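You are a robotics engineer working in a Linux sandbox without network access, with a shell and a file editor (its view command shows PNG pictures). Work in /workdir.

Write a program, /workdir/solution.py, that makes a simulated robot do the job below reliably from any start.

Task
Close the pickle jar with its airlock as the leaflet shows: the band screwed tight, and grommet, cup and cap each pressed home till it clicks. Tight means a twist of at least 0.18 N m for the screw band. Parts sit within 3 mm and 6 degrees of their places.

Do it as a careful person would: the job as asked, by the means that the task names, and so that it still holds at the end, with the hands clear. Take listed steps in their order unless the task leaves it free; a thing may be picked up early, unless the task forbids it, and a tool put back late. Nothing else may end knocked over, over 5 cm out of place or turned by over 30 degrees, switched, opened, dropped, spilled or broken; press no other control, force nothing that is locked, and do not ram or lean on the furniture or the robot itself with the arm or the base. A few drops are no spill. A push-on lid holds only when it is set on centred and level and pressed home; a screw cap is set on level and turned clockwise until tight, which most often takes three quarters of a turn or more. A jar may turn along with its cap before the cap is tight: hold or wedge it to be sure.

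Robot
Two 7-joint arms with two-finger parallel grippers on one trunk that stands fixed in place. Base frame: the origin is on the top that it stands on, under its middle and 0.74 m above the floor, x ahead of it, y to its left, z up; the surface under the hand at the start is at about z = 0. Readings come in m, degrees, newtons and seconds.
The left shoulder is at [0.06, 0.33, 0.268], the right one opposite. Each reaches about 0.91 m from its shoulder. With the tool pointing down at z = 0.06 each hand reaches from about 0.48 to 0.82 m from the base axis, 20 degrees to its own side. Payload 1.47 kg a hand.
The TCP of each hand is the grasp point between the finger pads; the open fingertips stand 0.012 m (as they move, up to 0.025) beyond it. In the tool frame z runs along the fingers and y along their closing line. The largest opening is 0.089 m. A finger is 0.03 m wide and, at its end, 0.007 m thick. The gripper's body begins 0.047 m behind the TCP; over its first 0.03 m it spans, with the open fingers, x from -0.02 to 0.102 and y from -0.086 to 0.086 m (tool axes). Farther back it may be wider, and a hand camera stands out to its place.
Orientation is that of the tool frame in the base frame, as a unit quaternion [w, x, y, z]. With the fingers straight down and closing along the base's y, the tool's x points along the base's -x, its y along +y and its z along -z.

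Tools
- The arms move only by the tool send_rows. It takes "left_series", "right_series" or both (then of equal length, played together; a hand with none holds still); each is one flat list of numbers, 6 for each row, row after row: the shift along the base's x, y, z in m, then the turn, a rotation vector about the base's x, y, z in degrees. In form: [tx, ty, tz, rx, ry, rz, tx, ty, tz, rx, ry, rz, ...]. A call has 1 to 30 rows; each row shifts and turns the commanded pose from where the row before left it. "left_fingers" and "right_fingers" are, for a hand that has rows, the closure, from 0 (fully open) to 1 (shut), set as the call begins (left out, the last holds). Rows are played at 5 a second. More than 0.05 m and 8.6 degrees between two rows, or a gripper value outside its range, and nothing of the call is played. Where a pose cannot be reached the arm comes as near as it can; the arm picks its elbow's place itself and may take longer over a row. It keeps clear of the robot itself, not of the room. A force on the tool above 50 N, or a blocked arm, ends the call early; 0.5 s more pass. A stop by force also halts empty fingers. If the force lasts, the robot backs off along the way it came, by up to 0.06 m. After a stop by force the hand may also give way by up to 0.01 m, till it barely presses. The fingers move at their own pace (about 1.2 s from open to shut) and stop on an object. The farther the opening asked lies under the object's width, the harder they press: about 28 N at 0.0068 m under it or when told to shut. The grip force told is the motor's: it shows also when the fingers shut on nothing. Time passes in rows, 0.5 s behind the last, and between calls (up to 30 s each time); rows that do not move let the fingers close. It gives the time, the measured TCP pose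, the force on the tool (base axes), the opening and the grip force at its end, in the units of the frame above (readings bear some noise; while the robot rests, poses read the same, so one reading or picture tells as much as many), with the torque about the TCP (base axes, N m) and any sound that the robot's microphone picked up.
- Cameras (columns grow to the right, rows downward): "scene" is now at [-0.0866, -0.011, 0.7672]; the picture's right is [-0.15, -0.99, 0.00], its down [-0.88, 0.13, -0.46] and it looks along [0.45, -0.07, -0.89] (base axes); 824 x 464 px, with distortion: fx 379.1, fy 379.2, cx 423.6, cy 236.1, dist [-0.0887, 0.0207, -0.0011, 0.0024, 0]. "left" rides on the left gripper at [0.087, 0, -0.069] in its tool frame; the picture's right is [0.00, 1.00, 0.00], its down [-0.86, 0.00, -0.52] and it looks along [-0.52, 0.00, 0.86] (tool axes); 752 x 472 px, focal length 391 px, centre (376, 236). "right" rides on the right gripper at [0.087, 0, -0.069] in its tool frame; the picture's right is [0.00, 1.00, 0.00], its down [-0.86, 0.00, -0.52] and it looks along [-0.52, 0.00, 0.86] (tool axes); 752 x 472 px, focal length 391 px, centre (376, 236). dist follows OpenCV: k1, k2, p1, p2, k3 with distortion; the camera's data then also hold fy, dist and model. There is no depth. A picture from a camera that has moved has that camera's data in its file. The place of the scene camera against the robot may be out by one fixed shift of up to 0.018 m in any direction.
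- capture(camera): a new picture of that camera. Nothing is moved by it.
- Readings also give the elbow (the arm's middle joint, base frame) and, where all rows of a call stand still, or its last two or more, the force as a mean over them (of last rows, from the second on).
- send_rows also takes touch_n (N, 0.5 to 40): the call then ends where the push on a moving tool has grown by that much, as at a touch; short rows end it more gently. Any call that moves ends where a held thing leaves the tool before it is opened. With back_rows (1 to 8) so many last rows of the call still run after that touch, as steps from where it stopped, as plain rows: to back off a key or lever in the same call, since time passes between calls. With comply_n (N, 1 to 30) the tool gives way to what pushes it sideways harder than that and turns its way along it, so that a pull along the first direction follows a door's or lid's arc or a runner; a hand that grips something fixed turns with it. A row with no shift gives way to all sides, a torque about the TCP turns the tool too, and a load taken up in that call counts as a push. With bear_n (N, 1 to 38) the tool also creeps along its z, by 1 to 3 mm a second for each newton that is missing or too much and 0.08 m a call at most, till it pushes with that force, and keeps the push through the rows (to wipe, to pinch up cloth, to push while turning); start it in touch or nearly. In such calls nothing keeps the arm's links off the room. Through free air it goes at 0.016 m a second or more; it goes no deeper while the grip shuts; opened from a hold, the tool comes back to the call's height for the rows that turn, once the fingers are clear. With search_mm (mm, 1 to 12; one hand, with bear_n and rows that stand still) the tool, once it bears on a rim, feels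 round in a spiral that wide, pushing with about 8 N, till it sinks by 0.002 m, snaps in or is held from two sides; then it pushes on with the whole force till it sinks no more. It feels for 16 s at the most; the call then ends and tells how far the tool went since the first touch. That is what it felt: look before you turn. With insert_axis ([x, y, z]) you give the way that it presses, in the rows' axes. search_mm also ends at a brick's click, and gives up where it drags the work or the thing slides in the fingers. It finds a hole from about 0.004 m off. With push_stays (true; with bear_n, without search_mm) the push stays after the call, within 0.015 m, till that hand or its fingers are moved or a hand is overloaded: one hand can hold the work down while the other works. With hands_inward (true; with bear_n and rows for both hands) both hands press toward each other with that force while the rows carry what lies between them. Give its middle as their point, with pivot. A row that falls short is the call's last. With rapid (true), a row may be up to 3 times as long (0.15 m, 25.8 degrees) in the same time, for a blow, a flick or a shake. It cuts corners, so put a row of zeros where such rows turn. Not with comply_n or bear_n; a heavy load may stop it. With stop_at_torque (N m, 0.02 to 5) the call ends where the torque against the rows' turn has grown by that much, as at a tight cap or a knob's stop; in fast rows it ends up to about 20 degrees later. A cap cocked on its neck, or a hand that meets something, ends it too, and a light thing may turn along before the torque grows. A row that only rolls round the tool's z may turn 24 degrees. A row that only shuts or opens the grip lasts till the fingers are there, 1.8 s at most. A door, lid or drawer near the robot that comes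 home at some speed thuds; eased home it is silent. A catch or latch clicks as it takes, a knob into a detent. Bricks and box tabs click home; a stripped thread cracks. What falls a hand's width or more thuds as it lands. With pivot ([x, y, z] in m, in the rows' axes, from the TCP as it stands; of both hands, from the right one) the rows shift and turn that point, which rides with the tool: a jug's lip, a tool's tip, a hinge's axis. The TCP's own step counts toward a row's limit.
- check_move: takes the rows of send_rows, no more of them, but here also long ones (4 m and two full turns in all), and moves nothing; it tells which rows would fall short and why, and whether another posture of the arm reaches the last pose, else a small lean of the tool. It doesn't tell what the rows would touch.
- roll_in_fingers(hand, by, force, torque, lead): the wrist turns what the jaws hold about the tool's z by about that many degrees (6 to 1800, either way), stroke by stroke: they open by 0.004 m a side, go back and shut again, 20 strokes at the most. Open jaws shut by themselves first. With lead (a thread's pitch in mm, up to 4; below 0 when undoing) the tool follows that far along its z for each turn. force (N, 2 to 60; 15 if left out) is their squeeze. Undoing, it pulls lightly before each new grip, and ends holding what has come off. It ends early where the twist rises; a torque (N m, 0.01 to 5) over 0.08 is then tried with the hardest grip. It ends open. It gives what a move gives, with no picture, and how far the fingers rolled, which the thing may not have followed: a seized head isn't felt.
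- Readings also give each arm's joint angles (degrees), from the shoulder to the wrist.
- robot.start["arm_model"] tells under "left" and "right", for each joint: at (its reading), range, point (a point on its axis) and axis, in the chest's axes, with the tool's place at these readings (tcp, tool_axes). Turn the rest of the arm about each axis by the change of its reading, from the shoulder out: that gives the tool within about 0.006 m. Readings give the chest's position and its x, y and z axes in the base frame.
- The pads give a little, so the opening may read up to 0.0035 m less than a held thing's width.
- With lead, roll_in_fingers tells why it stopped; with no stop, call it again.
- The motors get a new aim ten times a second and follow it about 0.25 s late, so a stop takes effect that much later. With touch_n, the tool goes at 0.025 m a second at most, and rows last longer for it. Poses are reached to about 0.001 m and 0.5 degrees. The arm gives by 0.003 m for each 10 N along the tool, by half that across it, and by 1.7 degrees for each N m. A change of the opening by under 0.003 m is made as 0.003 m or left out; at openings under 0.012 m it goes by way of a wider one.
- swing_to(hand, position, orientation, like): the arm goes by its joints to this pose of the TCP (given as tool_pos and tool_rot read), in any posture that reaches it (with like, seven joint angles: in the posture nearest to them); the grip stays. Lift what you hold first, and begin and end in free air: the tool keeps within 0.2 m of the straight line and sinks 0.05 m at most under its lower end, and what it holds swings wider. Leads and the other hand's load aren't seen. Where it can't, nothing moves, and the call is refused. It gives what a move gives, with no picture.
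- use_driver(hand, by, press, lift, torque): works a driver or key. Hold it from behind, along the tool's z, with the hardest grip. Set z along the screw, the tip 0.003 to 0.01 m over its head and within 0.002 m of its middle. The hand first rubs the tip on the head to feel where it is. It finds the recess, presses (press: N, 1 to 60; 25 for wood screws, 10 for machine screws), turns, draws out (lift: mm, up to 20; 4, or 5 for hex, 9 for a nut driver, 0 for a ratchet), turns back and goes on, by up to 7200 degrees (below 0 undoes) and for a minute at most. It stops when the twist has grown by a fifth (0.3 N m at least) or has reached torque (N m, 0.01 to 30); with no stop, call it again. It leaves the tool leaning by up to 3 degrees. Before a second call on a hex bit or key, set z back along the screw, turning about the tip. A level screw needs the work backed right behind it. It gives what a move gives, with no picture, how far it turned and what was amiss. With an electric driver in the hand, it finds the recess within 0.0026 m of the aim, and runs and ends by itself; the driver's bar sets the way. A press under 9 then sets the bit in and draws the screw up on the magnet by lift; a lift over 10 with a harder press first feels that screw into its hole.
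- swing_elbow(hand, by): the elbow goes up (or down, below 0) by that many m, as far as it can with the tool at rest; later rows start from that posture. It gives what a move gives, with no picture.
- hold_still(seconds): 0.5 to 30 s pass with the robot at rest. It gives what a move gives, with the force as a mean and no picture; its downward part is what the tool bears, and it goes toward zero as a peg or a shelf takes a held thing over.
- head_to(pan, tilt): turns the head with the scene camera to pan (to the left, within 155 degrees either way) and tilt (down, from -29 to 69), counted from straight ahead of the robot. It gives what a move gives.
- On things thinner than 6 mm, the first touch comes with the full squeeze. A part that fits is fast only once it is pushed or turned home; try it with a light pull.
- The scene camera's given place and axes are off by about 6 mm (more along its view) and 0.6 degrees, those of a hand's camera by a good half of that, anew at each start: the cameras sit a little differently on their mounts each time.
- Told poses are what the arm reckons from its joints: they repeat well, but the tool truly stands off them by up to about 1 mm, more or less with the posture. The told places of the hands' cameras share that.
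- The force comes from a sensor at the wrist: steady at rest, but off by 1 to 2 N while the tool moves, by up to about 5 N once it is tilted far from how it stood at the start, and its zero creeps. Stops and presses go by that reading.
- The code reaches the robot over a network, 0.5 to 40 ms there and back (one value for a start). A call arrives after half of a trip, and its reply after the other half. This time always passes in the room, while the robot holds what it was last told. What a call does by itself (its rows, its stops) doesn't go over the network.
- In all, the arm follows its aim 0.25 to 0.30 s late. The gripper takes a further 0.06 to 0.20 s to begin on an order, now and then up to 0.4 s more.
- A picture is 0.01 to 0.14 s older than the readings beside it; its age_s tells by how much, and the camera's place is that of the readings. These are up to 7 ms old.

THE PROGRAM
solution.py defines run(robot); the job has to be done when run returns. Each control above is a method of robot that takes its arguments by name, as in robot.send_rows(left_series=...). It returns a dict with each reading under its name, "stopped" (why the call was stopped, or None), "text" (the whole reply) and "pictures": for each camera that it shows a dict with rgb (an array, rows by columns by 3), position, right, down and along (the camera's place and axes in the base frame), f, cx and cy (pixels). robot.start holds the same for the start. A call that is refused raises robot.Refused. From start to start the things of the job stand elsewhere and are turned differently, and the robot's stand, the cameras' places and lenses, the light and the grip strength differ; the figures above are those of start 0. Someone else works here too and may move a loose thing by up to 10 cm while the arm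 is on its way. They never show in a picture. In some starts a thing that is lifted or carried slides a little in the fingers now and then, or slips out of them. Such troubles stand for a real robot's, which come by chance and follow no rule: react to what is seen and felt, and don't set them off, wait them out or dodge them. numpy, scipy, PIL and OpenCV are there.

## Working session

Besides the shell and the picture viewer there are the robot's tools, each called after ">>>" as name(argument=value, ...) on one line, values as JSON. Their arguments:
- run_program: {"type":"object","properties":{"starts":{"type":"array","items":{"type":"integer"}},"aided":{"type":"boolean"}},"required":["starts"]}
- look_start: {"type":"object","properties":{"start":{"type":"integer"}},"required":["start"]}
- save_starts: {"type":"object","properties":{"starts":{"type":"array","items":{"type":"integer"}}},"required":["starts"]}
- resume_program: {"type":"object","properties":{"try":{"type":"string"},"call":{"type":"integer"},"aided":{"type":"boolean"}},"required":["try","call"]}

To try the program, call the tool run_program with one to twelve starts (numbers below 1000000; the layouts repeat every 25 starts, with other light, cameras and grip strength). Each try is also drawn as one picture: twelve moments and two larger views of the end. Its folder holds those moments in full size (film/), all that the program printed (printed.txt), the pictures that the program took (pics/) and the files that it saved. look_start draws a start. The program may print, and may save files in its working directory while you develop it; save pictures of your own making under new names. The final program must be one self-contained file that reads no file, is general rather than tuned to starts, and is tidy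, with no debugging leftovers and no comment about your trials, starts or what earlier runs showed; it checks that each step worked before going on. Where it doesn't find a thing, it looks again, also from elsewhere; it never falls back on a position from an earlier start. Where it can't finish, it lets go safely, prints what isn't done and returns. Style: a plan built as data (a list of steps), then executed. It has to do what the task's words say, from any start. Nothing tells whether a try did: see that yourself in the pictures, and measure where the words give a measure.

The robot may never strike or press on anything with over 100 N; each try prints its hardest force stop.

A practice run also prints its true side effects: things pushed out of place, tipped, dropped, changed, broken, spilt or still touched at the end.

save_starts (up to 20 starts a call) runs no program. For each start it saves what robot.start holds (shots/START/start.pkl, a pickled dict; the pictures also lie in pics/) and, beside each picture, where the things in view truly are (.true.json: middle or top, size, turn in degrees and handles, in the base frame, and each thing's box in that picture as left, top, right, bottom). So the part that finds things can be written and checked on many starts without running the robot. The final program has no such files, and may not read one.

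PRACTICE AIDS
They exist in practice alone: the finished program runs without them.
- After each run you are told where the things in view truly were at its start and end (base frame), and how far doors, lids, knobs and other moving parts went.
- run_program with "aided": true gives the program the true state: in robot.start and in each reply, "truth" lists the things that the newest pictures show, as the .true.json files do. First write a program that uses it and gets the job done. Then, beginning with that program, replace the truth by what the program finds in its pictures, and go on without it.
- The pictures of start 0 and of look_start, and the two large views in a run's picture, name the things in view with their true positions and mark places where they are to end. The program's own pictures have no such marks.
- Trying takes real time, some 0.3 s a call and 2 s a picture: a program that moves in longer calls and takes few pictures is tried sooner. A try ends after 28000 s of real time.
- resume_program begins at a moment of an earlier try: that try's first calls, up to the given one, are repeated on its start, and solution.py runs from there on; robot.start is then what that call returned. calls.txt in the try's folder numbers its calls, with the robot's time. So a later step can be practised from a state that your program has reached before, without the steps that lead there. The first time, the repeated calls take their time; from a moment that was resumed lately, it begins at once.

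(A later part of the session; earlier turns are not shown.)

```bash
cd /workdir; cat src/b2_sight.py src/c_space.py
```

```text
# ----------------------------------------------------------------------------------------------
# Pictures, and fitting a shape's edges to them
# ----------------------------------------------------------------------------------------------
NOMINAL_MOUNT = Pose(np.array([0.0867, 0, -0.06925]),
                     Rotation.from_matrix([[0, -.856, -.517], [1, 0, 0], [0, -.517, .856]]).as_matrix())


TABLE_TONE = np.log([139.0, 95.5, 60.5])
GREY = np.array([0.07, -0.11])


@dataclass(frozen=True)
class Colour:
    """Bounds on hue (degrees), saturation and brightness; the first two are of log(red/green) and log(blue/green)."""
    hue: tuple = (-180, 180)
    saturation: tuple = (0, 9)
    brightness: tuple = (0, 999)


class View:
    """A hand's camera at some pose of the tool: what it would see, and where."""

    def __init__(self, tool, mount, width, lens, robot=()):
        self.tool, self.camera, self.width = tool, tool @ mount, width
        self.f, self.centre = lens["f"], np.array([lens["cx"], lens["cy"]]) - 0.5
        self.size = np.array(lens["rgb"].shape[1::-1])
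        self.screens = [*finger_blocks(tool, width), *robot]

    def project(self, points):
        local = self.camera.to_local(points)
        return self.centre + self.f * local[..., :2] / np.maximum(local[..., 2:], 1e-3)

    def rays(self, pixels):
        flat = (np.asarray(pixels) - self.centre) / self.f
        return unit(np.concatenate([flat, np.ones_like(flat[..., :1])], -1) @ self.camera.R.T)

    def on_level(self, pixels, z):
        rays = self.rays(pixels)
        return self.camera.p + rays * (z - self.camera.p[2]) / np.minimum(rays[..., 2:], -0.02)

    def pixel_size(self, point):
        return max(self.camera.to_local(point)[2], 0.08) / self.f

    def shows(self, points, screens=(), border=4):
        """Which points are in the picture and hidden neither by the fingers nor by other bodies."""
        pixels = self.project(points)
        shown = ((pixels > border) & (pixels < self.size - border)).all(-1)
        for screen in (*self.screens, *screens):
            if shown.any() and screen.may_hide(points, self.camera.p):
                shown &= ~screen.hides(points, self.camera.p)
        return shown


class Picture(View):
    """One shot of a hand's camera, with its colours and their gradients."""

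    def __init__(self, shot, tool_place, mount, width, robot=(), cast=0.0):
        axes = Rotation.from_matrix(np.c_[shot["right"], shot["down"], shot["along"]]).as_matrix()
        super().__init__(Pose(np.array(tool_place), axes @ NOMINAL_MOUNT.R.T), mount, width, shot, robot)
        self.rgb = cv2.GaussianBlur(np.asarray(shot["rgb"], np.float32), (0, 0), 0.6)
        self.tone = np.log(cv2.GaussianBlur(self.rgb, (0, 0), 0.8) + 8) - np.float32(cast)
        warm, blue = (self.tone[..., k] - self.tone[..., 1] - np.float32(grey) for k, grey in zip((0, 2), GREY))
        self.qualities = np.degrees(np.arctan2(blue, warm)), np.hypot(warm, blue), np.exp(self.tone.max(2)) - 8
        grain = (2 + 0.02 * cv2.blur(self.rgb.max(2), (5, 5)))[..., None]
        gx, gy = (cv2.Sobel(self.rgb, cv2.CV_32F, *order, scale=0.125) / grain for order in ((1, 0), (0, 1)))
        self.tensor = np.dstack([(gx * gx).sum(2), (gx * gy).sum(2), (gy * gy).sum(2)])

    def colour_cast(self):
        """How the table's colour in this picture differs from its usual one."""
        off, cast = (self.tone[::4, ::4] - TABLE_TONE).reshape(-1, 3), np.zeros(3)
        for _ in range(4):
            alike = (norm(off - cast - (off - cast)[:, 1:2]) < 0.12) & (np.abs(off[:, 1] - cast[1]) < 0.4)
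            if alike.mean() > 0.1:
                cast = np.median(off[alike], 0)
        return cast

    def mask(self, colour, where=...):
        hue, saturation, brightness = (quality[where] for quality in self.qualities)
        return (((hue - colour.hue[0]) % 360 <= colour.hue[1] - colour.hue[0])
                & (saturation >= colour.saturation[0]) & (saturation <= colour.saturation[1])
                & (brightness >= colour.brightness[0]) & (brightness <= colour.brightness[1]))

    def index(self, points, shift=0.0):
        columns, rows = np.clip(np.rint(self.project(points) + shift), 0, self.size - 1).astype(int).T
        return rows, columns

    def coloured(self, points, colour, shift=0.0):
        """For each point, whether the picture has a colour there, or some pixels aside."""
        return self.mask(colour, self.index(points, shift))

    def lightness(self, points):
        return self.tone[self.index(points)].mean(-1)

    def spots(self, colour, extent, level):
        """Pixels in the middle of patches of a colour that are about as large as a thing at some level, the best first."""
        mask = cv2.morphologyEx(np.float32(self.mask(colour)), cv2.MORPH_OPEN, np.ones((2, 2), np.uint8))
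        side = int(np.clip(0.55 * extent / self.pixel_size(self.on_level(self.centre, level)), 4, 110)) * 2 + 1
        inner, outer = (cv2.blur(mask, (s, s), borderType=cv2.BORDER_CONSTANT) for s in (side, 2 * side + 1))
        response = inner - 0.9 * np.maximum(4 * outer - inner, 0) / 3
        for _ in range(40):
            row, column = np.unravel_index(response.argmax(), response.shape)
            if response[row, column] < 0.06:
                break
            top, left = max(row - side // 2, 0), max(column - side // 2, 0)
            rows, columns = np.nonzero(mask[top:row + side // 2 + 1, left:column + side // 2 + 1])
            yield np.array([left + columns.mean(), top + rows.mean()])
            cv2.circle(response, (int(column), int(row)), side, 0, -1)

    def contrast(self, pixels, normals):
        """Strength of edges that run across the normals (one normal for each row of pixels); 1 is faint."""
        xx, xy, yy = np.moveaxis(cv2.remap(self.tensor, pixels.astype(np.float32), None, cv2.INTER_LINEAR), -1, 0)
        nx, ny = normals[:, :1], normals[:, 1:]
        head_on = nx * nx * xx + 2 * nx * ny * xy + ny * ny * yy
        return np.sqrt(np.maximum(head_on - 3 * (xx + yy - head_on), 0))


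class Outline:
    """The edges that a body should show in a picture: points, their pixels and the normals there."""

    def __init__(self, body, picture, screens, spacing=3.0):
        pose = body.pose
        points, directions = body.shape.edges(pose.to_local(picture.camera.p), spacing * picture.pixel_size(pose.p))
        points, directions = pose.to_world(points), directions @ pose.R.T
        shown = np.flatnonzero(picture.shows(points, screens)) if len(points) else np.zeros(0, int)
        shown = np.sort(shown[np.unique(picture.project(points[shown]) // (spacing - 0.5) @ [1, 1000], True)[1]])
        self.picture, self.points = picture, points[shown]
        self.pixels = picture.project(self.points)
        self.normals = unit(picture.project(self.points + 1e-4 * directions[shown]) - self.pixels)[:, ::-1] * [1, -1]

    def __len__(self):
        return len(self.points)

    def best_shift(self, reach):
        """The shift in pixels, within a reach, at which the outline lies best on the picture's edges."""
        steps = np.arange(-np.ceil(reach), np.ceil(reach) + 1, 1 + reach // 14)
        shifts = np.stack(np.meshgrid(steps, steps), -1).reshape(-1, 2)
        some = slice(None, None, 1 + len(self) // 120)
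        contrast = self.picture.contrast(self.pixels[some, None] + shifts, self.normals[some])
        merit = (contrast / (contrast + 2)).mean(0) * (1 - 0.1 * (norm(shifts) / reach) ** 2)
        return shifts[merit.argmax()], merit.max()

    def crossings(self, shift, reach):
        """Offsets and strengths of the edges met along each normal."""
        steps = np.arange(-np.ceil(reach) - 1, np.ceil(reach) + 2)
        c = self.picture.contrast((self.pixels + shift)[:, None] + steps[:, None] * self.normals[:, None], self.normals)
        before, here, after = c[:, :-2], c[:, 1:-1], c[:, 2:]
        peak = (here > before) & (here >= after)
        fine = np.where(peak, 0.5 * (before - after) / np.minimum(before - 2 * here + after, -1e-6), 0)
        return steps[1:-1] + fine + (self.normals @ shift)[:, None], peak * here ** 2 / (here ** 2 + 1)

    def slopes(self, origin):
        """How far each pixel moves along its normal as the body shifts, and as it turns about an origin."""
        camera = self.picture.camera
        local = camera.to_local(self.points)
        by_shift = np.c_[self.normals, -(self.normals * local[:, :2]).sum(1) / local[:, 2]]
        by_shift = (by_shift * self.picture.f / local[:, 2:]) @ camera.R.T
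        return np.c_[by_shift, np.cross(self.points - origin, by_shift)]


@dataclass
class Fit:
    pose: Pose
    support: float   # share of the expected edge points that were found
    count: int       # number of expected edge points
    shifts: list     # what each picture was off by, in pixels

    @property
    def merit(self):
        return (self.support - 0.5) * self.count


def leeway(shift=(10, 10, 10), tilt=(20, 20, 0.01)):
    """How far a pose may be off: mm along and degrees about its own axes."""
    return np.r_[np.array(shift) * MM, np.radians(tilt)]


def fit(body, pictures, slack, screens=(), reach=3 * MM, wobble=0.8 * MM, swell=0.1 * MM):
    """Moves a body from its assumed pose till its edges lie on those in the pictures.

    `slack` is the leeway of the assumed pose and `reach` how far to search. Each picture may be shifted
    against the others by about `wobble`, and may show the body's outline wider or narrower by `swell`.
    """
    start = pose = body.pose
    sizes = np.array([picture.pixel_size(pose.p) for picture in pictures])
    play = np.array([wobble * (len(pictures) > 1)] * 2 + [swell]) / sizes[:, None] + 1e-4
    axes = np.eye(6 + play.size)
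    axes[:3, :3] = axes[3:6, 3:6] = start.R
    prior = axes @ np.diag(np.r_[slack, play.ravel()] ** -2.0) @ axes.T
    x, found = np.zeros(len(axes)), np.zeros(0)
    stages = [(3.5, 3.0, 2.5)] * int(reach > 4 * MM) + [(2.5, 2.5, 1.8), (2.0, 1.4, 1.0), (1.2, 0.9, 0.8), (0.8, 0.8)]
    for stage, widths in enumerate(stages):
        rows, offsets, strengths, aims = [], [], [], []
        for k, picture in enumerate(pictures):
            outline, own = Outline(Body(body.shape, pose), picture, screens), slice(6 + 3 * k, 9 + 3 * k)
            if len(outline) < 8:
                continue
            shift = outline.best_shift(reach / sizes[k])[0] if stage == 0 and reach else x[own][:2]
            offset, strength = outline.crossings(shift, 2.7 * widths[0])
            spokes = outline.pixels - outline.pixels.mean(0)
            row = np.zeros((len(outline), len(x)))
            row[:, :6] = outline.slopes(pose.p)
            row[:, own] = np.c_[outline.normals, (spokes * outline.normals).sum(1) / norm(spokes).mean()]
            rows.append(row)
            offsets.append(offset + (row[:, :6] @ x[:6])[:, None])
            strengths.append(strength)
            aims.append(row @ x + outline.normals @ (shift - x[own][:2]))
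        if not rows:
            return Fit(start, 0.0, 0, np.zeros((len(pictures), 2)))
        rows, offsets, strengths, aims = (np.concatenate(a) for a in (rows, offsets, strengths, aims))
        for width in widths:
            weights = strengths * np.exp(-0.5 * ((offsets - aims[:, None]) / width) ** 2)
            chosen = np.arange(len(rows)), weights.argmax(1)
            found, weighted = weights[chosen], rows.T * weights[chosen] / (1.3 * width) ** 2
            x = np.linalg.solve(weighted @ rows + prior, weighted @ offsets[chosen])
            aims = rows @ x
        pose = start.turned(from_rotvec(x[3:6])).shifted(x[:3])
    return Fit(pose, float(found.mean()), len(found), x[6:].reshape(-1, 3)[:, :2])


FINGER_EDGES = np.array([  # silhouette lines of a finger in mm: across it, out from its pad, and from its tip
    [(16.03, 6.84, -3), (16.03, 6.84, -16)], [(15.78, 3, -2.33), (15.78, 6, -2.33)],
    [(-10, -.07, -1.5), (10, -.07, -1.5)], [(-14.45, 0, -6), (-14.45, 0, -30)],
    [(7.44, 10.5, -11.15), (7.44, 12.5, -11.15)], [(7.9, 13.81, -14), (7.9, 13.81, -24)]]) * MM


def measure_mount(picture):
    """Where the camera truly sits on the hand, from the fingers in its picture; and how well they matched."""
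    edges = FINGER_EDGES + [0, picture.width / 2, fingertip(picture.width)]
    fingers = Wires(NOMINAL_MOUNT.to_local(np.vstack([edges, edges * [1, -1, 1]])))
    view = copy(picture)
    view.camera, view.screens = Pose(np.zeros(3), np.eye(3)), []
    best = max((fit(Body(fingers, view.camera.shifted(depth * MM * UP)), [view], leeway((4, 4, 4), (.25, .25, .25)),
                    reach=0.009, swell=0) for depth in (-10, -5, 0, 5, 10)), key=lambda result: result.support)
    return NOMINAL_MOUNT @ best.pose.inverse(), best.support


# ----------------------------------------------------------------------------------------------
# Room to move: the robot as balls, the things as distance fields
# ----------------------------------------------------------------------------------------------
ARM_BALLS = np.array([  # link, centre in the link's axes (right arm), radius
    (0, 0, 0, -.23, .05), (0, 0, 0, -.17, .048), (0, 0, 0, -.11, .048), (0, 0, 0, -.05, .052), (0, 0, 0, 0, .056),
    (1, 0, .07, 0, .052), (1, 0, .115, 0, .05), (1, 0, .11, .06, .05), (1, 0, .09, .12, .05), (1, 0, .02, .14, .05),
    (1, 0, 0, .19, .048), (2, -.0525, 0, -.05, .048), (2, -.02, 0, -.01, .052), (2, 0, -.02, 0, .052),
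    (3, 0, -.10, 0, .048), (3, -.04, -.10, .06, .048), (3, -.0775, -.07, .11, .046), (3, -.0775, 0, .13, .046),
    (3, -.0775, 0, .18, .044), (4, 0, 0, -.13, .042), (4, 0, .04, -.09, .04), (4, 0, .07, -.05, .04),
    (4, 0, .07, 0, .04), (5, 0, 0, 0, .046), (5, -.04, 0, .01, .046), (5, -.076, 0, 0, .046),
    (5, -.076, 0, .04, .042), (5, -.076, 0, .075, .042)])
BODY_BALLS = np.array(  # the gripper's body and camera: centre in the tool's axes, radius
    [(0, y, z, r) for y in (-.028, 0, .028) for z, r in ((-.07, .026), (-.095, .03), (-.125, .034))]
    + [(x, y, -.055, .009) for x in (-.014, .014) for y in (-.044, -.022, 0, .022, .044)]
    + [(-.044, 0, -.095, .022), (-.044, 0, -.115, .022), (-.05, 0, -.17, .018), (.094, 0, -.08, .025),
       (.07, 0, -.1, .012), (.05, 0, -.113, .012)])
ROUGH_HAND = np.array([(0, -.06, -.06, .025), (0, .06, -.06, .025), (0, 0, -.09, .052), (0, -.035, 0, .02),
                       (0, .035, 0, .02), (.094, 0, -.08, .025)])
NO_BALLS = np.array([(0, 0, 0, -1.0)])
SHOULDER_BACK = np.radians(-62)  # leaning back farther, the arm is apt to choose a posture of its own
MAST_BALLS = np.array([(0, 0, z, .028) for z in np.arange(.12, .76, .04)] + [(.01, 0, .05, .07), (-.05, 0, .8, .07)])
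BEHIND_MAST = np.array([(x, 0, z, .14) for x in (-.12, -.3) for z in (.05, .2, .35, .5, .65)])


def finger_balls(width):
    """The fingers and their knuckles at an opening, in the tool's axes."""
    tip, y = fingertip(width), width / 2
    half = [(x, y + .0035, tip - z, .0035) for x in (-.012, -.006, 0, .006, .012) for z in (.0035, .009, .016, .024, .034)]
    half += [(x, y + out, tip - .001, .001) for x in (-.015, .015) for out in (.001, .006)]
    half += [(x, y + .009, tip - z, .0045) for x in (-.0065, 0, .0065) for z in (.0128, .022, .032)]
    half += [(x, y + .011, tip - .046, .009) for x in (-.008, .008)]
    corner = np.array([y + .036 + .1 * (OPEN - width), -.069 + .3 * (OPEN - width)])
    half += [(0, *((1 - s) * np.array([y + .013, tip - .046]) + s * corner), .01) for s in (.35, .7, 1)]
    half = np.array(half)
    return np.vstack([half, half * [1, -1, 1, 1]])


def hand_balls(width):
    return np.vstack([finger_balls(width), BODY_BALLS])


def arm_balls(hand, Q):
    origins, axes = link_frames(hand, Q)
    local = ARM_BALLS[:, 1:4] * [1, JOINT_SIGN[hand][0], 1]
    centres = [origins[int(k)] + axes[int(k)] @ c for k, c in zip(ARM_BALLS[:, 0], local)]
    return np.stack(centres, -2), origins[6], axes[6]


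def whole_arm(hand, q):
    """The balls of an arm and, generously, of its gripper."""
    centres, p, R = arm_balls(hand, q)
    gripper = np.array([(0, y, z, .045) for y in (-.04, .04) for z in (-.02, -.09)] + [(.09, 0, -.08, .025)])
    return np.vstack([np.c_[centres, ARM_BALLS[:, 4]], np.c_[gripper[:, :3] @ R.T + p, gripper[:, 3]]])


def ball_gap(a, a_radii, b, b_radii):
    return (norm(a[..., :, None, :] - b[..., None, :, :]) - a_radii[:, None] - b_radii).min((-1, -2))


class Space:
    """What one arm has to keep clear of. Each obstacle is a function from points to distances."""

    def __init__(self, hand, obstacles, other_posture):
        self.hand, self.obstacles = hand, obstacles
        self.foreign = np.vstack([whole_arm(OTHER[hand], other_posture) + [0, 0, 0, .015], MAST_BALLS, BEHIND_MAST])

    def gap(self, points, radii):
        distance = points[..., 2]
        for obstacle in self.obstacles:
            distance = np.minimum(distance, obstacle(points))
        return (distance - radii).min(-1)

    def tool_gap(self, pose, balls):
        return self.gap(pose.to_world(balls[:, :3]), balls[:, 3])

    def arm_gap(self, Q):
        """Clearance of the arm's links from the room, and of arm and gripper from the robot itself."""
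        centres, p, R = arm_balls(self.hand, Q)
        link, radii = ARM_BALLS[:, 0], ARM_BALLS[:, 4]
        gripper = ROUGH_HAND[:, :3] @ np.swapaxes(R, -1, -2) + p[..., None, :]

        def links(first, last):
            chosen = (link >= first) & (link <= last)
            return centres[..., chosen, :], radii[chosen]

        hand, foreign = (gripper, ROUGH_HAND[:, 3]), (self.foreign[:, :3], self.foreign[:, 3])
        return np.minimum.reduce([
            self.gap(*links(2, 5)) - 0.015,
            ball_gap(*links(4, 5), *links(0, 1)) - 0.008,
            ball_gap(*hand, *links(0, 1)) - 0.03,
            ball_gap(*hand, *links(3, 4)) - 0.008,
            ball_gap(*links(1, 5), *foreign) - 0.01,
            ball_gap(*hand, *foreign) - 0.01])

    def path_gaps(self, Q, balls):
        """Clearance of the arm, clearance of the hand, and the TCP's place at each posture."""
        origins, axes = link_frames(self.hand, Q)
        points = balls[:, :3] @ np.swapaxes(axes[6], -1, -2) + origins[6][:, None]
        return self.arm_gap(Q), self.gap(points, balls[:, 3]), origins[6]

    def postures(self, pose, near, count=3):
        """A few clear and comfortable postures for a pose, with their costs, the best first."""
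        Q = postures_for(self.hand, pose)
        Q = Q[Q[:, 1] > SHOULDER_BACK]
        if not len(Q):
            return []
        room = np.minimum(Q - JOINT_LOW, JOINT_HIGH - Q)
        cost = (12 * np.maximum(0, 0.25 - room) ** 2).sum(1) + 0.4 * Q[:, 2] ** 2 + 0.15 * Q[:, 4] ** 2
        agility = np.linalg.svd(jacobian(self.hand, Q)[0], compute_uv=False)[:, -1]
        cost += 0.06 * np.abs(Q - near).sum(1) + 40 * np.maximum(0, 0.075 - agility)
        order = np.argsort(cost)[:60:2]
        Q, gap = Q[order], self.arm_gap(Q[order])
        cost = cost[order] + 30 * np.maximum(0, 0.02 - gap)
        chosen = []
        for k in np.argsort(cost):
            if gap[k] > 0 and len(chosen) < count and all(np.abs(Q[k] - q).max() > 0.2 for _, q in chosen):
                chosen.append((cost[k], Q[k]))
        return chosen

    def line(self, q, goal, balls, margin=0.0):
        """The posture at the end of a straight move, and the arm's clearance on the way; None if it isn't clear."""
        path = follow_line(self.hand, q, goal)
        if path is None:
            return None
        arm, tool, _ = self.path_gaps(path, balls)
        return (path[-1], arm.min()) if arm.min() > min(0, arm[0]) - MM and tool.min() > min(margin, tool[0]) - MM else None

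    def way_down(self, goal, rise, balls, near, farther=()):
        """The cost of coming to a pose in a line from `rise` off it, and the posture to begin with; or None.

        The line begins higher by the steps in `farther`, as far as the arm allows.
        """
        for cost, q in self.postures(goal, near, 2):
            moved = self.line(q, goal.shifted(rise), balls)
            if moved:
                cost += 30 * max(0, 0.015 - moved[1])
                for step in farther:
                    q = moved[0]
                    moved = self.line(q, tool_pose(self.hand, q).shifted(step * UP), balls, 0.01)
                    if not moved or moved[0][1] < SHOULDER_BACK:
                        return cost + 0.2, q
                return cost, moved[0]
        return None

    def routes(self, a, b, balls, rng, margin=0.025):
        """Lists of postures to swing through from a to b: directly, by raised postures, then by random detours."""
        end_arm, end_tool, end_place = self.path_gaps(np.array([a, b]), balls)

        def clear(x, y):
            steps = int(np.abs((y - x) * [1, 1, 1, 1, .6, .6, .3]).max() / 0.03) + 2
            arm, tool, place = self.path_gaps(x + (y - x) * np.linspace(0, 1, steps)[:, None], balls)
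            leeway = 0.15 * norm(place[:, None] - end_place)
            return ((arm > np.minimum(0, (end_arm + leeway).min(1)) - 0.003).all()
                    and (tool > np.minimum(margin, (end_tool + leeway).min(1)) - 0.003).all())

        def raised(q):
            pose = tool_pose(self.hand, q)
            outward = unit((pose.p - SHOULDER[self.hand]) * [1, 1, 0])
            options = [q]
            for up, out in ((.08, 0), (.08, .06), (.18, 0), (.18, .08), (.12, -.08), (.24, -.1)):
                path = follow_line(self.hand, q, pose.shifted(up * UP + out * outward))
                if path is not None and path[-1, 1] > SHOULDER_BACK - 0.1 and clear(q, path[-1]):
                    options.append(path[-1])
            return options

        if clear(a, b):
            yield [b]
        starts, ends = raised(a), raised(b)
        for i, j in sorted(np.ndindex(len(starts), len(ends)), key=sum)[1:]:
            if clear(starts[i], ends[j]):
                yield [starts[i]] * (i > 0) + [ends[j]] * (j > 0) + [b]
                break
        for _ in range(200):
            x, y = starts[rng.integers(len(starts))], ends[rng.integers(len(ends))]
            via = x + (y - x) * rng.uniform(0.2, 0.8) + rng.normal(0, 0.4, 7)
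            if within_limits(via) and via[1] > SHOULDER_BACK and self.arm_gap(via) > 0 and clear(x, via) and clear(via, y):
                yield [x] * (x is not a) + [via] + [y] * (y is not b) + [b]
```

```bash
cd /workdir; cat src/d_rig.py src/e_scene.py
```

```text
# ----------------------------------------------------------------------------------------------
# The robot's controls
# ----------------------------------------------------------------------------------------------
class Setback(Exception):
    """A step did not go as planned; it may be tried anew."""


def as_list(values):
    return [float(v) for v in np.ravel(values)]


class Rig:
    """Calls the robot and keeps its latest readings."""

    def __init__(self, robot):
        self.robot = robot
        self.state = dict(robot.start)
        self.aim = {}      # the commanded pose of each hand, where it is known
        self.snaps = 0     # how many clicks have been heard

    def call(self, control, **arguments):
        self.aim.pop(arguments.get("hand"), None)
        reply = getattr(self.robot, control)(**arguments)
        self.state.update(reply)
        self.snaps += any(sound in str(reply.get("heard")) for sound in ("snap", "click"))
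        return reply

    def pose(self, hand):
        w, x, y, z = self.state[hand + "_tool_rot"]
        return Pose(np.array(self.state[hand + "_tool_pos"]), Rotation.from_quat([x, y, z, w]).as_matrix())

    def posture(self, hand):
        return np.radians(self.state[hand + "_joint angles"])

    def width(self, hand):
        return self.state[hand + "_width"]

    def force(self, hand):
        return np.array(self.state[hand + "_force"])

    def moment(self, hand):
        return np.array(self.state[hand + "_moment"])

    def squeeze(self, hand):
        return self.state[hand + "_gripper_force"]

    def rows(self, hand, rows, width=None, **options):
        """Plays rows; tells why they were stopped, or None."""
        if width is not None:
            options[hand + "_fingers"] = float(np.clip(1 - width / OPEN, 0, 1))
        self.aim.pop(hand, None)
        return self.call("send_rows", **{hand + "_series": as_list(rows)}, **options)["stopped"]

    def line(self, hand, goal, step=0.025, **options):
        known, now = hand in self.aim, self.aim.get(hand, self.pose(hand))
        shift, spin = goal.p - now.p, np.degrees(to_rotvec(goal.R @ now.R.T))
        count = min(int(max(norm(shift) / step, norm(spin) / 7)) + 1, 30)
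        stopped = self.rows(hand, np.tile(np.r_[shift, spin] / count, (count, 1)), **options)
        if known and not stopped and norm(self.pose(hand).p - goal.p) < 1.3 * MM:
            self.aim[hand] = goal
        return stopped

    def stay(self, hand, count=1, width=None, **options):
        return self.rows(hand, np.zeros((count, 6)), width, **options)

    def fingers(self, hand, width):
        aim = self.aim.get(hand)
        if not self.stay(hand, 1, width) and aim:
            self.aim[hand] = aim

    def swing(self, hand, q, splits=3):
        """Swings to a posture, in halves if the whole is refused; tells whether the arm is in it."""
        pose = tool_pose(hand, q)
        x, y, z, w = Rotation.from_matrix(pose.R).as_quat()
        try:
            stopped = self.call("swing_to", hand=hand, position=as_list(pose.p), orientation=as_list([w, x, y, z]),
                                like=as_list(np.degrees(q)))["stopped"]
        except self.robot.Refused:
            half = (self.posture(hand) + q) / 2
            return splits > 0 and self.swing(hand, half, splits - 1) and self.swing(hand, q, splits - 1)
        if stopped:
            raise Setback(f"the {hand} arm was stopped on its way: {stopped}")
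        self.aim[hand] = pose
        strays = norm(arm_balls(hand, self.posture(hand))[0] - arm_balls(hand, q)[0])
        return strays[ARM_BALLS[:, 0] > 1].max() < 0.05

    def swing_through(self, hand, route):
        """Follows a route in pieces short enough for the arm to keep to it."""
        for goal in route:
            start = self.posture(hand)
            pieces = int(np.abs(goal - start)[:6].max() / 0.9) + 1
            if not all(self.swing(hand, start + (goal - start) * k / pieces) for k in range(1, pieces + 1)):
                return False
        return True


# ----------------------------------------------------------------------------------------------
# What stands where
# ----------------------------------------------------------------------------------------------
STANCES = [UP, -UP] + [turn(heading(a), tilt) @ UP for tilt in range(15, 180, 15)
                       for a in np.linspace(0, 360, int(24 * np.sin(np.radians(tilt))), endpoint=False)]
UPRIGHT = (.01, .01, .01)


def within_work_area(points):
    return (points[..., 0] > -0.12) & (points[..., 0] < 0.7) & (np.abs(points[..., 1]) < 0.8)


def crossing_point(sightings, level):
    """The point nearest to some lines of sight (picture, pixel), and loosely to a level."""
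    A, b = 0.02 * np.outer(UP, UP), 0.02 * level * UP
    for picture, pixel in sightings:
        ray = picture.rays(pixel)
        side = np.eye(3) - np.outer(ray, ray)
        A, b = A + side, b + side @ picture.camera.p
    return np.linalg.solve(A, b)


def level_crosswise(pose):
    """The same pose of a round part, turned about its axis so that its y is level."""
    y = np.cross(UP, pose.axis) if 1 < pose.tilt < 179 else EY - pose.axis[1] * pose.axis
    return Pose(pose.p, np.c_[np.cross(unit(y), pose.axis), unit(y), pose.axis])


def upturned(part, pose):
    return pose @ Pose(2 * part.shape.middle, TOOL_DOWN)


def mouth_as_seen(part, pose, pictures):
    """A tube with one open end looks alike both ways round; this turns its pose so that it opens where a hole shows."""
    if not part.mouth:
        return pose
    ring, evidence = np.array([heading(a) for a in range(0, 360, 20)]), 0
    for picture, end in product(pictures, (-1, 1)):
        middle = end * part.shape.height / 2 * UP
        facing = end * unit(pose.to_local(picture.camera.p) - middle)[2]
        hole, rim = (pose.to_world(middle + ring * radius) for radius in (part.mouth / 2, (part.mouth + part.shape.radius) / 2))
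        if facing > 0.25 and picture.shows(hole).all():
            contrast = np.median(picture.lightness(rim)) - np.percentile(picture.lightness(hole), 30)
            evidence -= end * facing * np.clip(contrast - 0.3, -0.1, 0.5)
    return upturned(part, pose) if evidence < -0.12 else pose


class Scene:
    """The places of the jar, the loose parts and the things round them, as last seen."""

    def __init__(self):
        self.jar, self.jar_is_sure = None, False
        self.leaflet, self.boards = [], []
        self.loose = {}     # the poses of parts that are not on their seats
        self.lost = {}      # where parts that have gone were last
        self.mounted = {}   # the heights of the parts on the jar

    def on_jar(self, height):
        return Pose(self.jar.p + height * UP, self.jar.R)

    def neck(self):
        return Body(NECK, self.on_jar(JAR_HEIGHT - NECK.height / 2))

    def stack(self, see_through=False):
        return [self.neck()] + [Body(part.shape, self.on_jar(height)) for part, height in self.mounted.items()
                                if not (see_through and part.clear)]

    def bodies(self, without=None, see_through=False):
        """Everything that a hand may run into; or, seeing through what is clear, everything that hides."""
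        loose = [Body(part.shape, pose) for part, pose in self.loose.items() if part is not without]
        jar = [Body(JAR, self.jar)] + self.stack(see_through)[see_through:] if self.jar else []
        return self.leaflet + self.boards + loose + jar

    def obstacles(self, without=None):
        unseen = [ALL_LOW_THINGS] * (self.jar is None) + [ANY_LEAFLET] * (not self.leaflet)
        return self.bodies(without) + FIXTURES + unseen

    def tower(self):
        """The jar's neck and all that is on it, as one body."""
        feet = [(body.pose.p[2] - body.shape.height / 2) / MM for body in self.stack()]
        shape = Solid(*[(inner, outer, round(bottom + foot - min(feet), 1), round(top + foot - min(feet), 1))
                        for body, foot in zip(self.stack(), feet) for inner, outer, bottom, top in body.shape.given])
        return Body(shape, self.on_jar(min(feet) * MM + shape.height / 2 - self.jar.p[2]))

    def screens(self, without=None):
        return self.bodies(without, see_through=True)

    def floor_under(self, points):
        """Height of the table or board under each point."""
        level = np.zeros(len(points))
        for board in self.boards:
            if board.shape is BOARD:
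                level[board.distance(points * [1, 1, 0] + board.pose.p[2] * UP) < 0] = 2 * BOARD.half[2]
        return level

    def candidates(self, pictures, colour, extent, level, screens):
        """Places where a colour shows, the ones seen in most pictures first, each with those pictures."""
        sightings, groups = [], []
        for picture in pictures:
            spots = ((picture, pixel, picture.on_level(pixel, level)) for pixel in picture.spots(colour, extent, level))
            sightings += islice((s for s in spots if within_work_area(s[2]) and picture.shows(s[2][None], screens)[0]), 5)
        for sighting in sightings:
            group = next((g for g in groups if norm(g[0][2] - sighting[2]) < 0.012 + extent / 3
                          and all(s[0] is not sighting[0] for s in g)), None)
            groups.append([sighting]) if group is None else group.append(sighting)
        groups.sort(key=len, reverse=True)
        return [(crossing_point([s[:2] for s in group], level), [s[0] for s in group]) for group in groups]

    def find_leaflet(self, pictures):
        """Finds the edge on which the leaflet's front stands, and sets up its two sheets behind that."""
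        points = [np.zeros((0, 3))]
        for picture in pictures:
            paper = cv2.morphologyEx(np.uint8(picture.mask(PAPER_COLOUR)), cv2.MORPH_CLOSE, np.ones((5, 5), np.uint8))
            for contour in cv2.findContours(paper, cv2.RETR_EXTERNAL, cv2.CHAIN_APPROX_NONE)[0]:
                if cv2.contourArea(contour) > 1500:
                    rim = picture.on_level(contour[::3, 0], 0)
                    rim = rim[(rim[:, 0] > 0.2) & within_work_area(rim)]
                    points.append(rim[picture.coloured(rim - 0.008 * EX, TABLE_COLOUR)])
        points = np.vstack(points)
        if len(points) < 30:
            return
        tallies = [(np.convolve(np.histogram(points @ heading(a), np.arange(-0.6, 1.2, 0.002))[0], [1, 1, 1], "same"), a)
                   for a in range(-50, 51)]
        tally, bearing = max(tallies, key=lambda t: t[0].max())
        front, out, along = -0.599 + 0.002 * tally.argmax(), heading(bearing), heading(bearing + 90)
        edge = np.unique(np.round(points[np.abs(points @ out - front) < 0.004] @ along / 0.004)) * 0.004
        edge = max((edge[(edge >= start) & (edge < start + LEAFLET_WIDTH + 0.006)] for start in edge), key=len)
        first, last = edge[0], edge[-1]
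        width = max(2 * LEAFLET_WIDTH - (last - first), LEAFLET_WIDTH)
        lean = np.degrees(np.arctan2(LEAFLET_DEPTH / 2, LEAFLET_HEIGHT))
        sheet = Block(0.004, width, np.hypot(LEAFLET_DEPTH / 2, LEAFLET_HEIGHT))
        middle = (front + LEAFLET_DEPTH / 2) * out + (first + last) / 2 * along + LEAFLET_HEIGHT / 2 * UP
        self.leaflet = [Body(sheet, Pose(middle - side * LEAFLET_DEPTH / 4 * out, turn(UP, bearing) @ turn(EY, side * lean)))
                        for side in (1, -1)]

    def find_boards(self, pictures):
        """Finds the pale boards in a view from above that is pieced together from the pictures."""
        step, top = 0.004, 2 * BOARD.half[2]
        grid = np.stack(np.meshgrid(np.arange(0, 0.55, step), np.arange(-0.74, 0.74, step), [top]), -1)[:, :, 0]
        points, votes = grid.reshape(-1, 3), 0
        for picture in pictures:
            votes = votes + picture.shows(points, self.screens()) * (2 * picture.coloured(points, BOARD_COLOUR) - 1.0)
        wood = np.float32(np.sign(votes)).reshape(grid.shape[:2])
        offsets = np.stack(np.meshgrid(*[np.arange(-46, 47) * step] * 2, [0]), -1)[:, :, 0]
        responses = []
        for bearing in range(0, 180, 3):
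            depth = BOARD.distance(offsets @ turn(UP, bearing))
            inside, around = depth < 0, (depth >= 0) & (depth < 0.016)
            kernel = np.float32(inside / inside.sum() - around / around.sum())
            responses.append(cv2.filter2D(wood, -1, kernel, borderType=cv2.BORDER_CONSTANT))
        responses, self.boards = np.array(responses), []
        while responses.max() > 0.8 and len(self.boards) < 6:
            k, row, column = np.unravel_index(responses.argmax(), responses.shape)
            board = Body(BOARD, Pose(grid[row, column] - top / 2 * UP, turn(UP, 3 * k)))
            responses[:, board.distance(grid) < 0.03] = 0
            board.pose = fit(board, pictures, leeway((8, 8, .1), (.01, .01, 3)), self.screens(), 5 * MM).pose
            self.boards.append(board)
            for side in (1, -1):
                socket = Body(SOCKET, board.pose @ standing([side * SOCKET_OFFSET, 0, (top + SOCKET.height) / 2]))
                seen = fit(socket, pictures, leeway((2, 2, 3), (.01, .01, .01)), self.screens(), 5 * MM, 1.5 * MM)
                if seen.support > 0.5 and self.colour_share(Body(SOCKET, seen.pose), BOARD_COLOUR, pictures, []) > 0.4:
                    self.boards.append(socket)

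    def has_been_rearranged(self, pictures):
        """Whether the pictures show that a board or the leaflet is no longer where it was."""
        screens = self.screens()
        for board in self.boards:
            if board.shape is BOARD:
                seen = fit(board, pictures, leeway((2, 2, .1), (.01, .01, .5)), [s for s in screens if s is not board])
                if seen.count > 100 and (seen.support < 0.3 or norm(seen.pose.p - board.pose.p) > 4 * MM):
                    return True
        for sheet in self.leaflet[:1]:
            foot = sheet.pose.to_world(np.outer(np.linspace(-0.8, 0.8, 30), EY * sheet.shape.half) - UP * sheet.shape.half)
            before, behind = (foot * [1, 1, 0] + way * unit(sheet.pose.R[:, 0] * [1, 1, 0]) for way in (-0.02, 0.02))
            steps = np.concatenate([(1 * picture.coloured(behind, PAPER_COLOUR) - picture.coloured(before, PAPER_COLOUR))[
                picture.shows(before, screens) & picture.shows(behind, screens[2:])] for picture in pictures] + [[]])
            return len(steps) > 15 and steps.mean() < 0.2
        return False

    def find_jar(self, pictures):
        """Finds the jar by its colour, then its outline and its neck; tells whether it did."""
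        screens, best = self.leaflet, None
        for place, showing in self.candidates(pictures, JAR_COLOUR, 0.125, 0.07, screens)[:4]:
            for bearing in range(0, 90, 15):
                seen = fit(Body(JAR, Pose(place * [1, 1, 0], turn(UP, bearing))), showing[:3],
                           leeway((15, 15, .1), (.01, .01, 10)), screens, 16 * MM)
                if best is None or seen.merit > best.merit:
                    best = seen
        if best is None or best.support < 0.45:
            return False
        self.jar = best.pose
        return True

    def fit_tower(self, pictures, wobble=0.8 * MM):
        """Sets the jar's place by its neck and what is on it, if they show near where they should."""
        tower = self.tower()
        seen = fit(tower, pictures, leeway((6, 6, 1), UPRIGHT), self.leaflet, 8 * MM, wobble)
        if seen.count < 60 or seen.support < 0.45:
            return False
        self.jar, self.jar_is_sure = self.jar.shifted((seen.pose.p - tower.pose.p) * [1, 1, 0]), True
        return True

    def update_jar(self, pictures):
        """Confirms the jar where it was or finds it elsewhere; notes if there is a doubt."""
        before, should_show = self.jar, False
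        if not pictures or before and self.fit_tower(pictures):
            return
        if before:
            seen = fit(Body(JAR, before), pictures, leeway((3, 3, .1), (.01, .01, 5)), self.leaflet, 5 * MM)
            should_show = seen.count > 60
            if should_show and seen.support > 0.45:
                return
        found = self.find_jar(pictures)
        if not (found and self.fit_tower(pictures)):
            self.jar = before or self.jar
            self.jar_is_sure &= not (found or should_show)

    @staticmethod
    def colour_share(body, colour, pictures, screens):
        core = body.pose.to_world(body.shape.core)
        found = np.concatenate([picture.coloured(core, colour)[picture.shows(core, screens)] for picture in pictures])
        return found.mean() if len(found) > 5 else 0.0

    def looks_right(self, part, seen, pictures, screens, support=0.5):
        return (seen.support > support and seen.count > 20
                and self.colour_share(Body(part.shape, seen.pose), part.colour, pictures, screens) > 0.3)

    def find_part(self, part, pictures, near=None):
        """Fits a part in any stance to the patches of its colour, on the table or on the jar."""
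        screens, best = self.screens(part), None
        found = self.candidates(pictures, part.colour, part.shape.extent, 0.017, screens)
        if self.jar:
            found += [c for c in self.candidates(pictures, part.colour, part.shape.extent, part.seat, screens)
                      if norm((c[0] - self.jar.p)[:2]) < 0.06]
        if near is not None:
            found.sort(key=lambda c: norm(c[0] - near))
        for place, showing in found[:5]:
            showing = sorted(showing, key=lambda picture: norm(picture.camera.p - place))[:3]
            seen = self.best_stance(part, place, showing, screens)
            if self.looks_right(part, seen, showing, screens) and (best is None or seen.merit > best.merit):
                best = seen
                if best.support > 0.66:
                    break
        return best

    def best_stance(self, part, place, pictures, screens):
        ranked = []
        for axis in STANCES:
            body = Body(part.shape, standing(place, axis) @ standing(-part.shape.middle))
            core, merit = body.pose.to_world(part.shape.core), 0.7 * (abs(axis[2]) == 1)
            for picture in pictures:
                outline = Outline(body, picture, screens)
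                if len(outline) > 8:
                    shift, edges = outline.best_shift(4 * MM / picture.pixel_size(place))
                    merit += edges + 0.3 * picture.coloured(core, part.colour, shift).mean()
            ranked.append((merit, body))
        ranked.sort(key=lambda r: -r[0])
        fits = [fit(body, pictures, leeway((6, 6, 6), (15, 15, .01)), screens, 5 * MM) for _, body in ranked[:10]]

        def likelihood(seen):
            return seen.merit - 40 * seen.count * max(self.unrest(part, seen.pose) - 4 * MM, 0)

        fits = [fit(Body(part.shape, pose), pictures, leeway((4, 4, 4), (10, 10, .01)), screens, 2 * MM)
                for seen in sorted(fits, key=likelihood)[-3:] for pose in (seen.pose, upturned(part, seen.pose))]
        return max(fits, key=likelihood)

    def unrest(self, part, pose):
        """How far a part at a pose would float above what is under it, or be sunk into it."""
        hull = Body(part.shape, pose).hull()
        return abs(min([hull[:, 2].min()] + [body.distance(hull).min() for body in self.bodies(part)]))

    def refit(self, part, pose, pictures):
        """Fits a part near a pose, flat on the table or a board if it nearly is; None if it isn't there."""
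        start, slack = level_crosswise(pose), leeway((2, 2, 2), (3, 3, .01))
        spin, tilt = start.inverse() @ pose, 90 * round(pose.tilt / 90)
        flat = start.turned(align(pose.axis, unit(pose.axis * ([1, 1, 0] if tilt == 90 else UP))))
        lift = self.floor_under(pose.p[None])[0] - Body(part.shape, flat).hull()[:, 2].min()
        if abs(pose.tilt - tilt) < 6 and abs(lift) < 5 * MM:
            start = flat.shifted(lift * UP)
            slack = leeway((.3, 3, 3), (4, .1, .01)) if tilt == 90 else leeway((3, 3, .3), UPRIGHT)
        screens = self.screens(part)
        seen = fit(Body(part.shape, start), pictures, slack, screens, 5 * MM, swell=0.2 * MM)
        return seen.pose @ spin if self.looks_right(part, seen, pictures, screens, 0.38) else None

    def update_part(self, part, pictures):
        seen = pictures and self.find_part(part, pictures, self.loose[part].p if part in self.loose else None)
        if seen:
            self.loose[part] = mouth_as_seen(part, self.refit(part, seen.pose, pictures) or seen.pose, pictures)
        return bool(seen)

    def review(self, pictures, but):
        """Looks for the loose parts that these pictures should show and do not."""
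        for part, pose in list(self.loose.items()):
            body, screens = Body(part.shape, pose), self.screens(part)
            showing = [picture for picture in pictures if picture.shows(body.hull(), screens).mean() > 0.6]
            if part is not but and showing and self.colour_share(body, part.colour, showing, screens) < 0.2:
                self.update_part(part, pictures)

    def is_seated(self, part, pose):
        off = pose.p - self.on_jar(self.mounted.get(part, part.seat)).p
        return norm(off[:2]) < 2.6 * MM and abs(off[2]) < 2.4 * MM and pose.tilt < 5.5

    def mount(self, part):
        self.loose.pop(part, None)
        self.mounted[part] = part.seat

    def unmount(self, part):
        """Notes that a part, and so all that came after it, may not be on its seat."""
        for later in PARTS[PARTS.index(part):]:
            if later in self.mounted:
                self.loose[later] = self.on_jar(self.mounted.pop(later))
```

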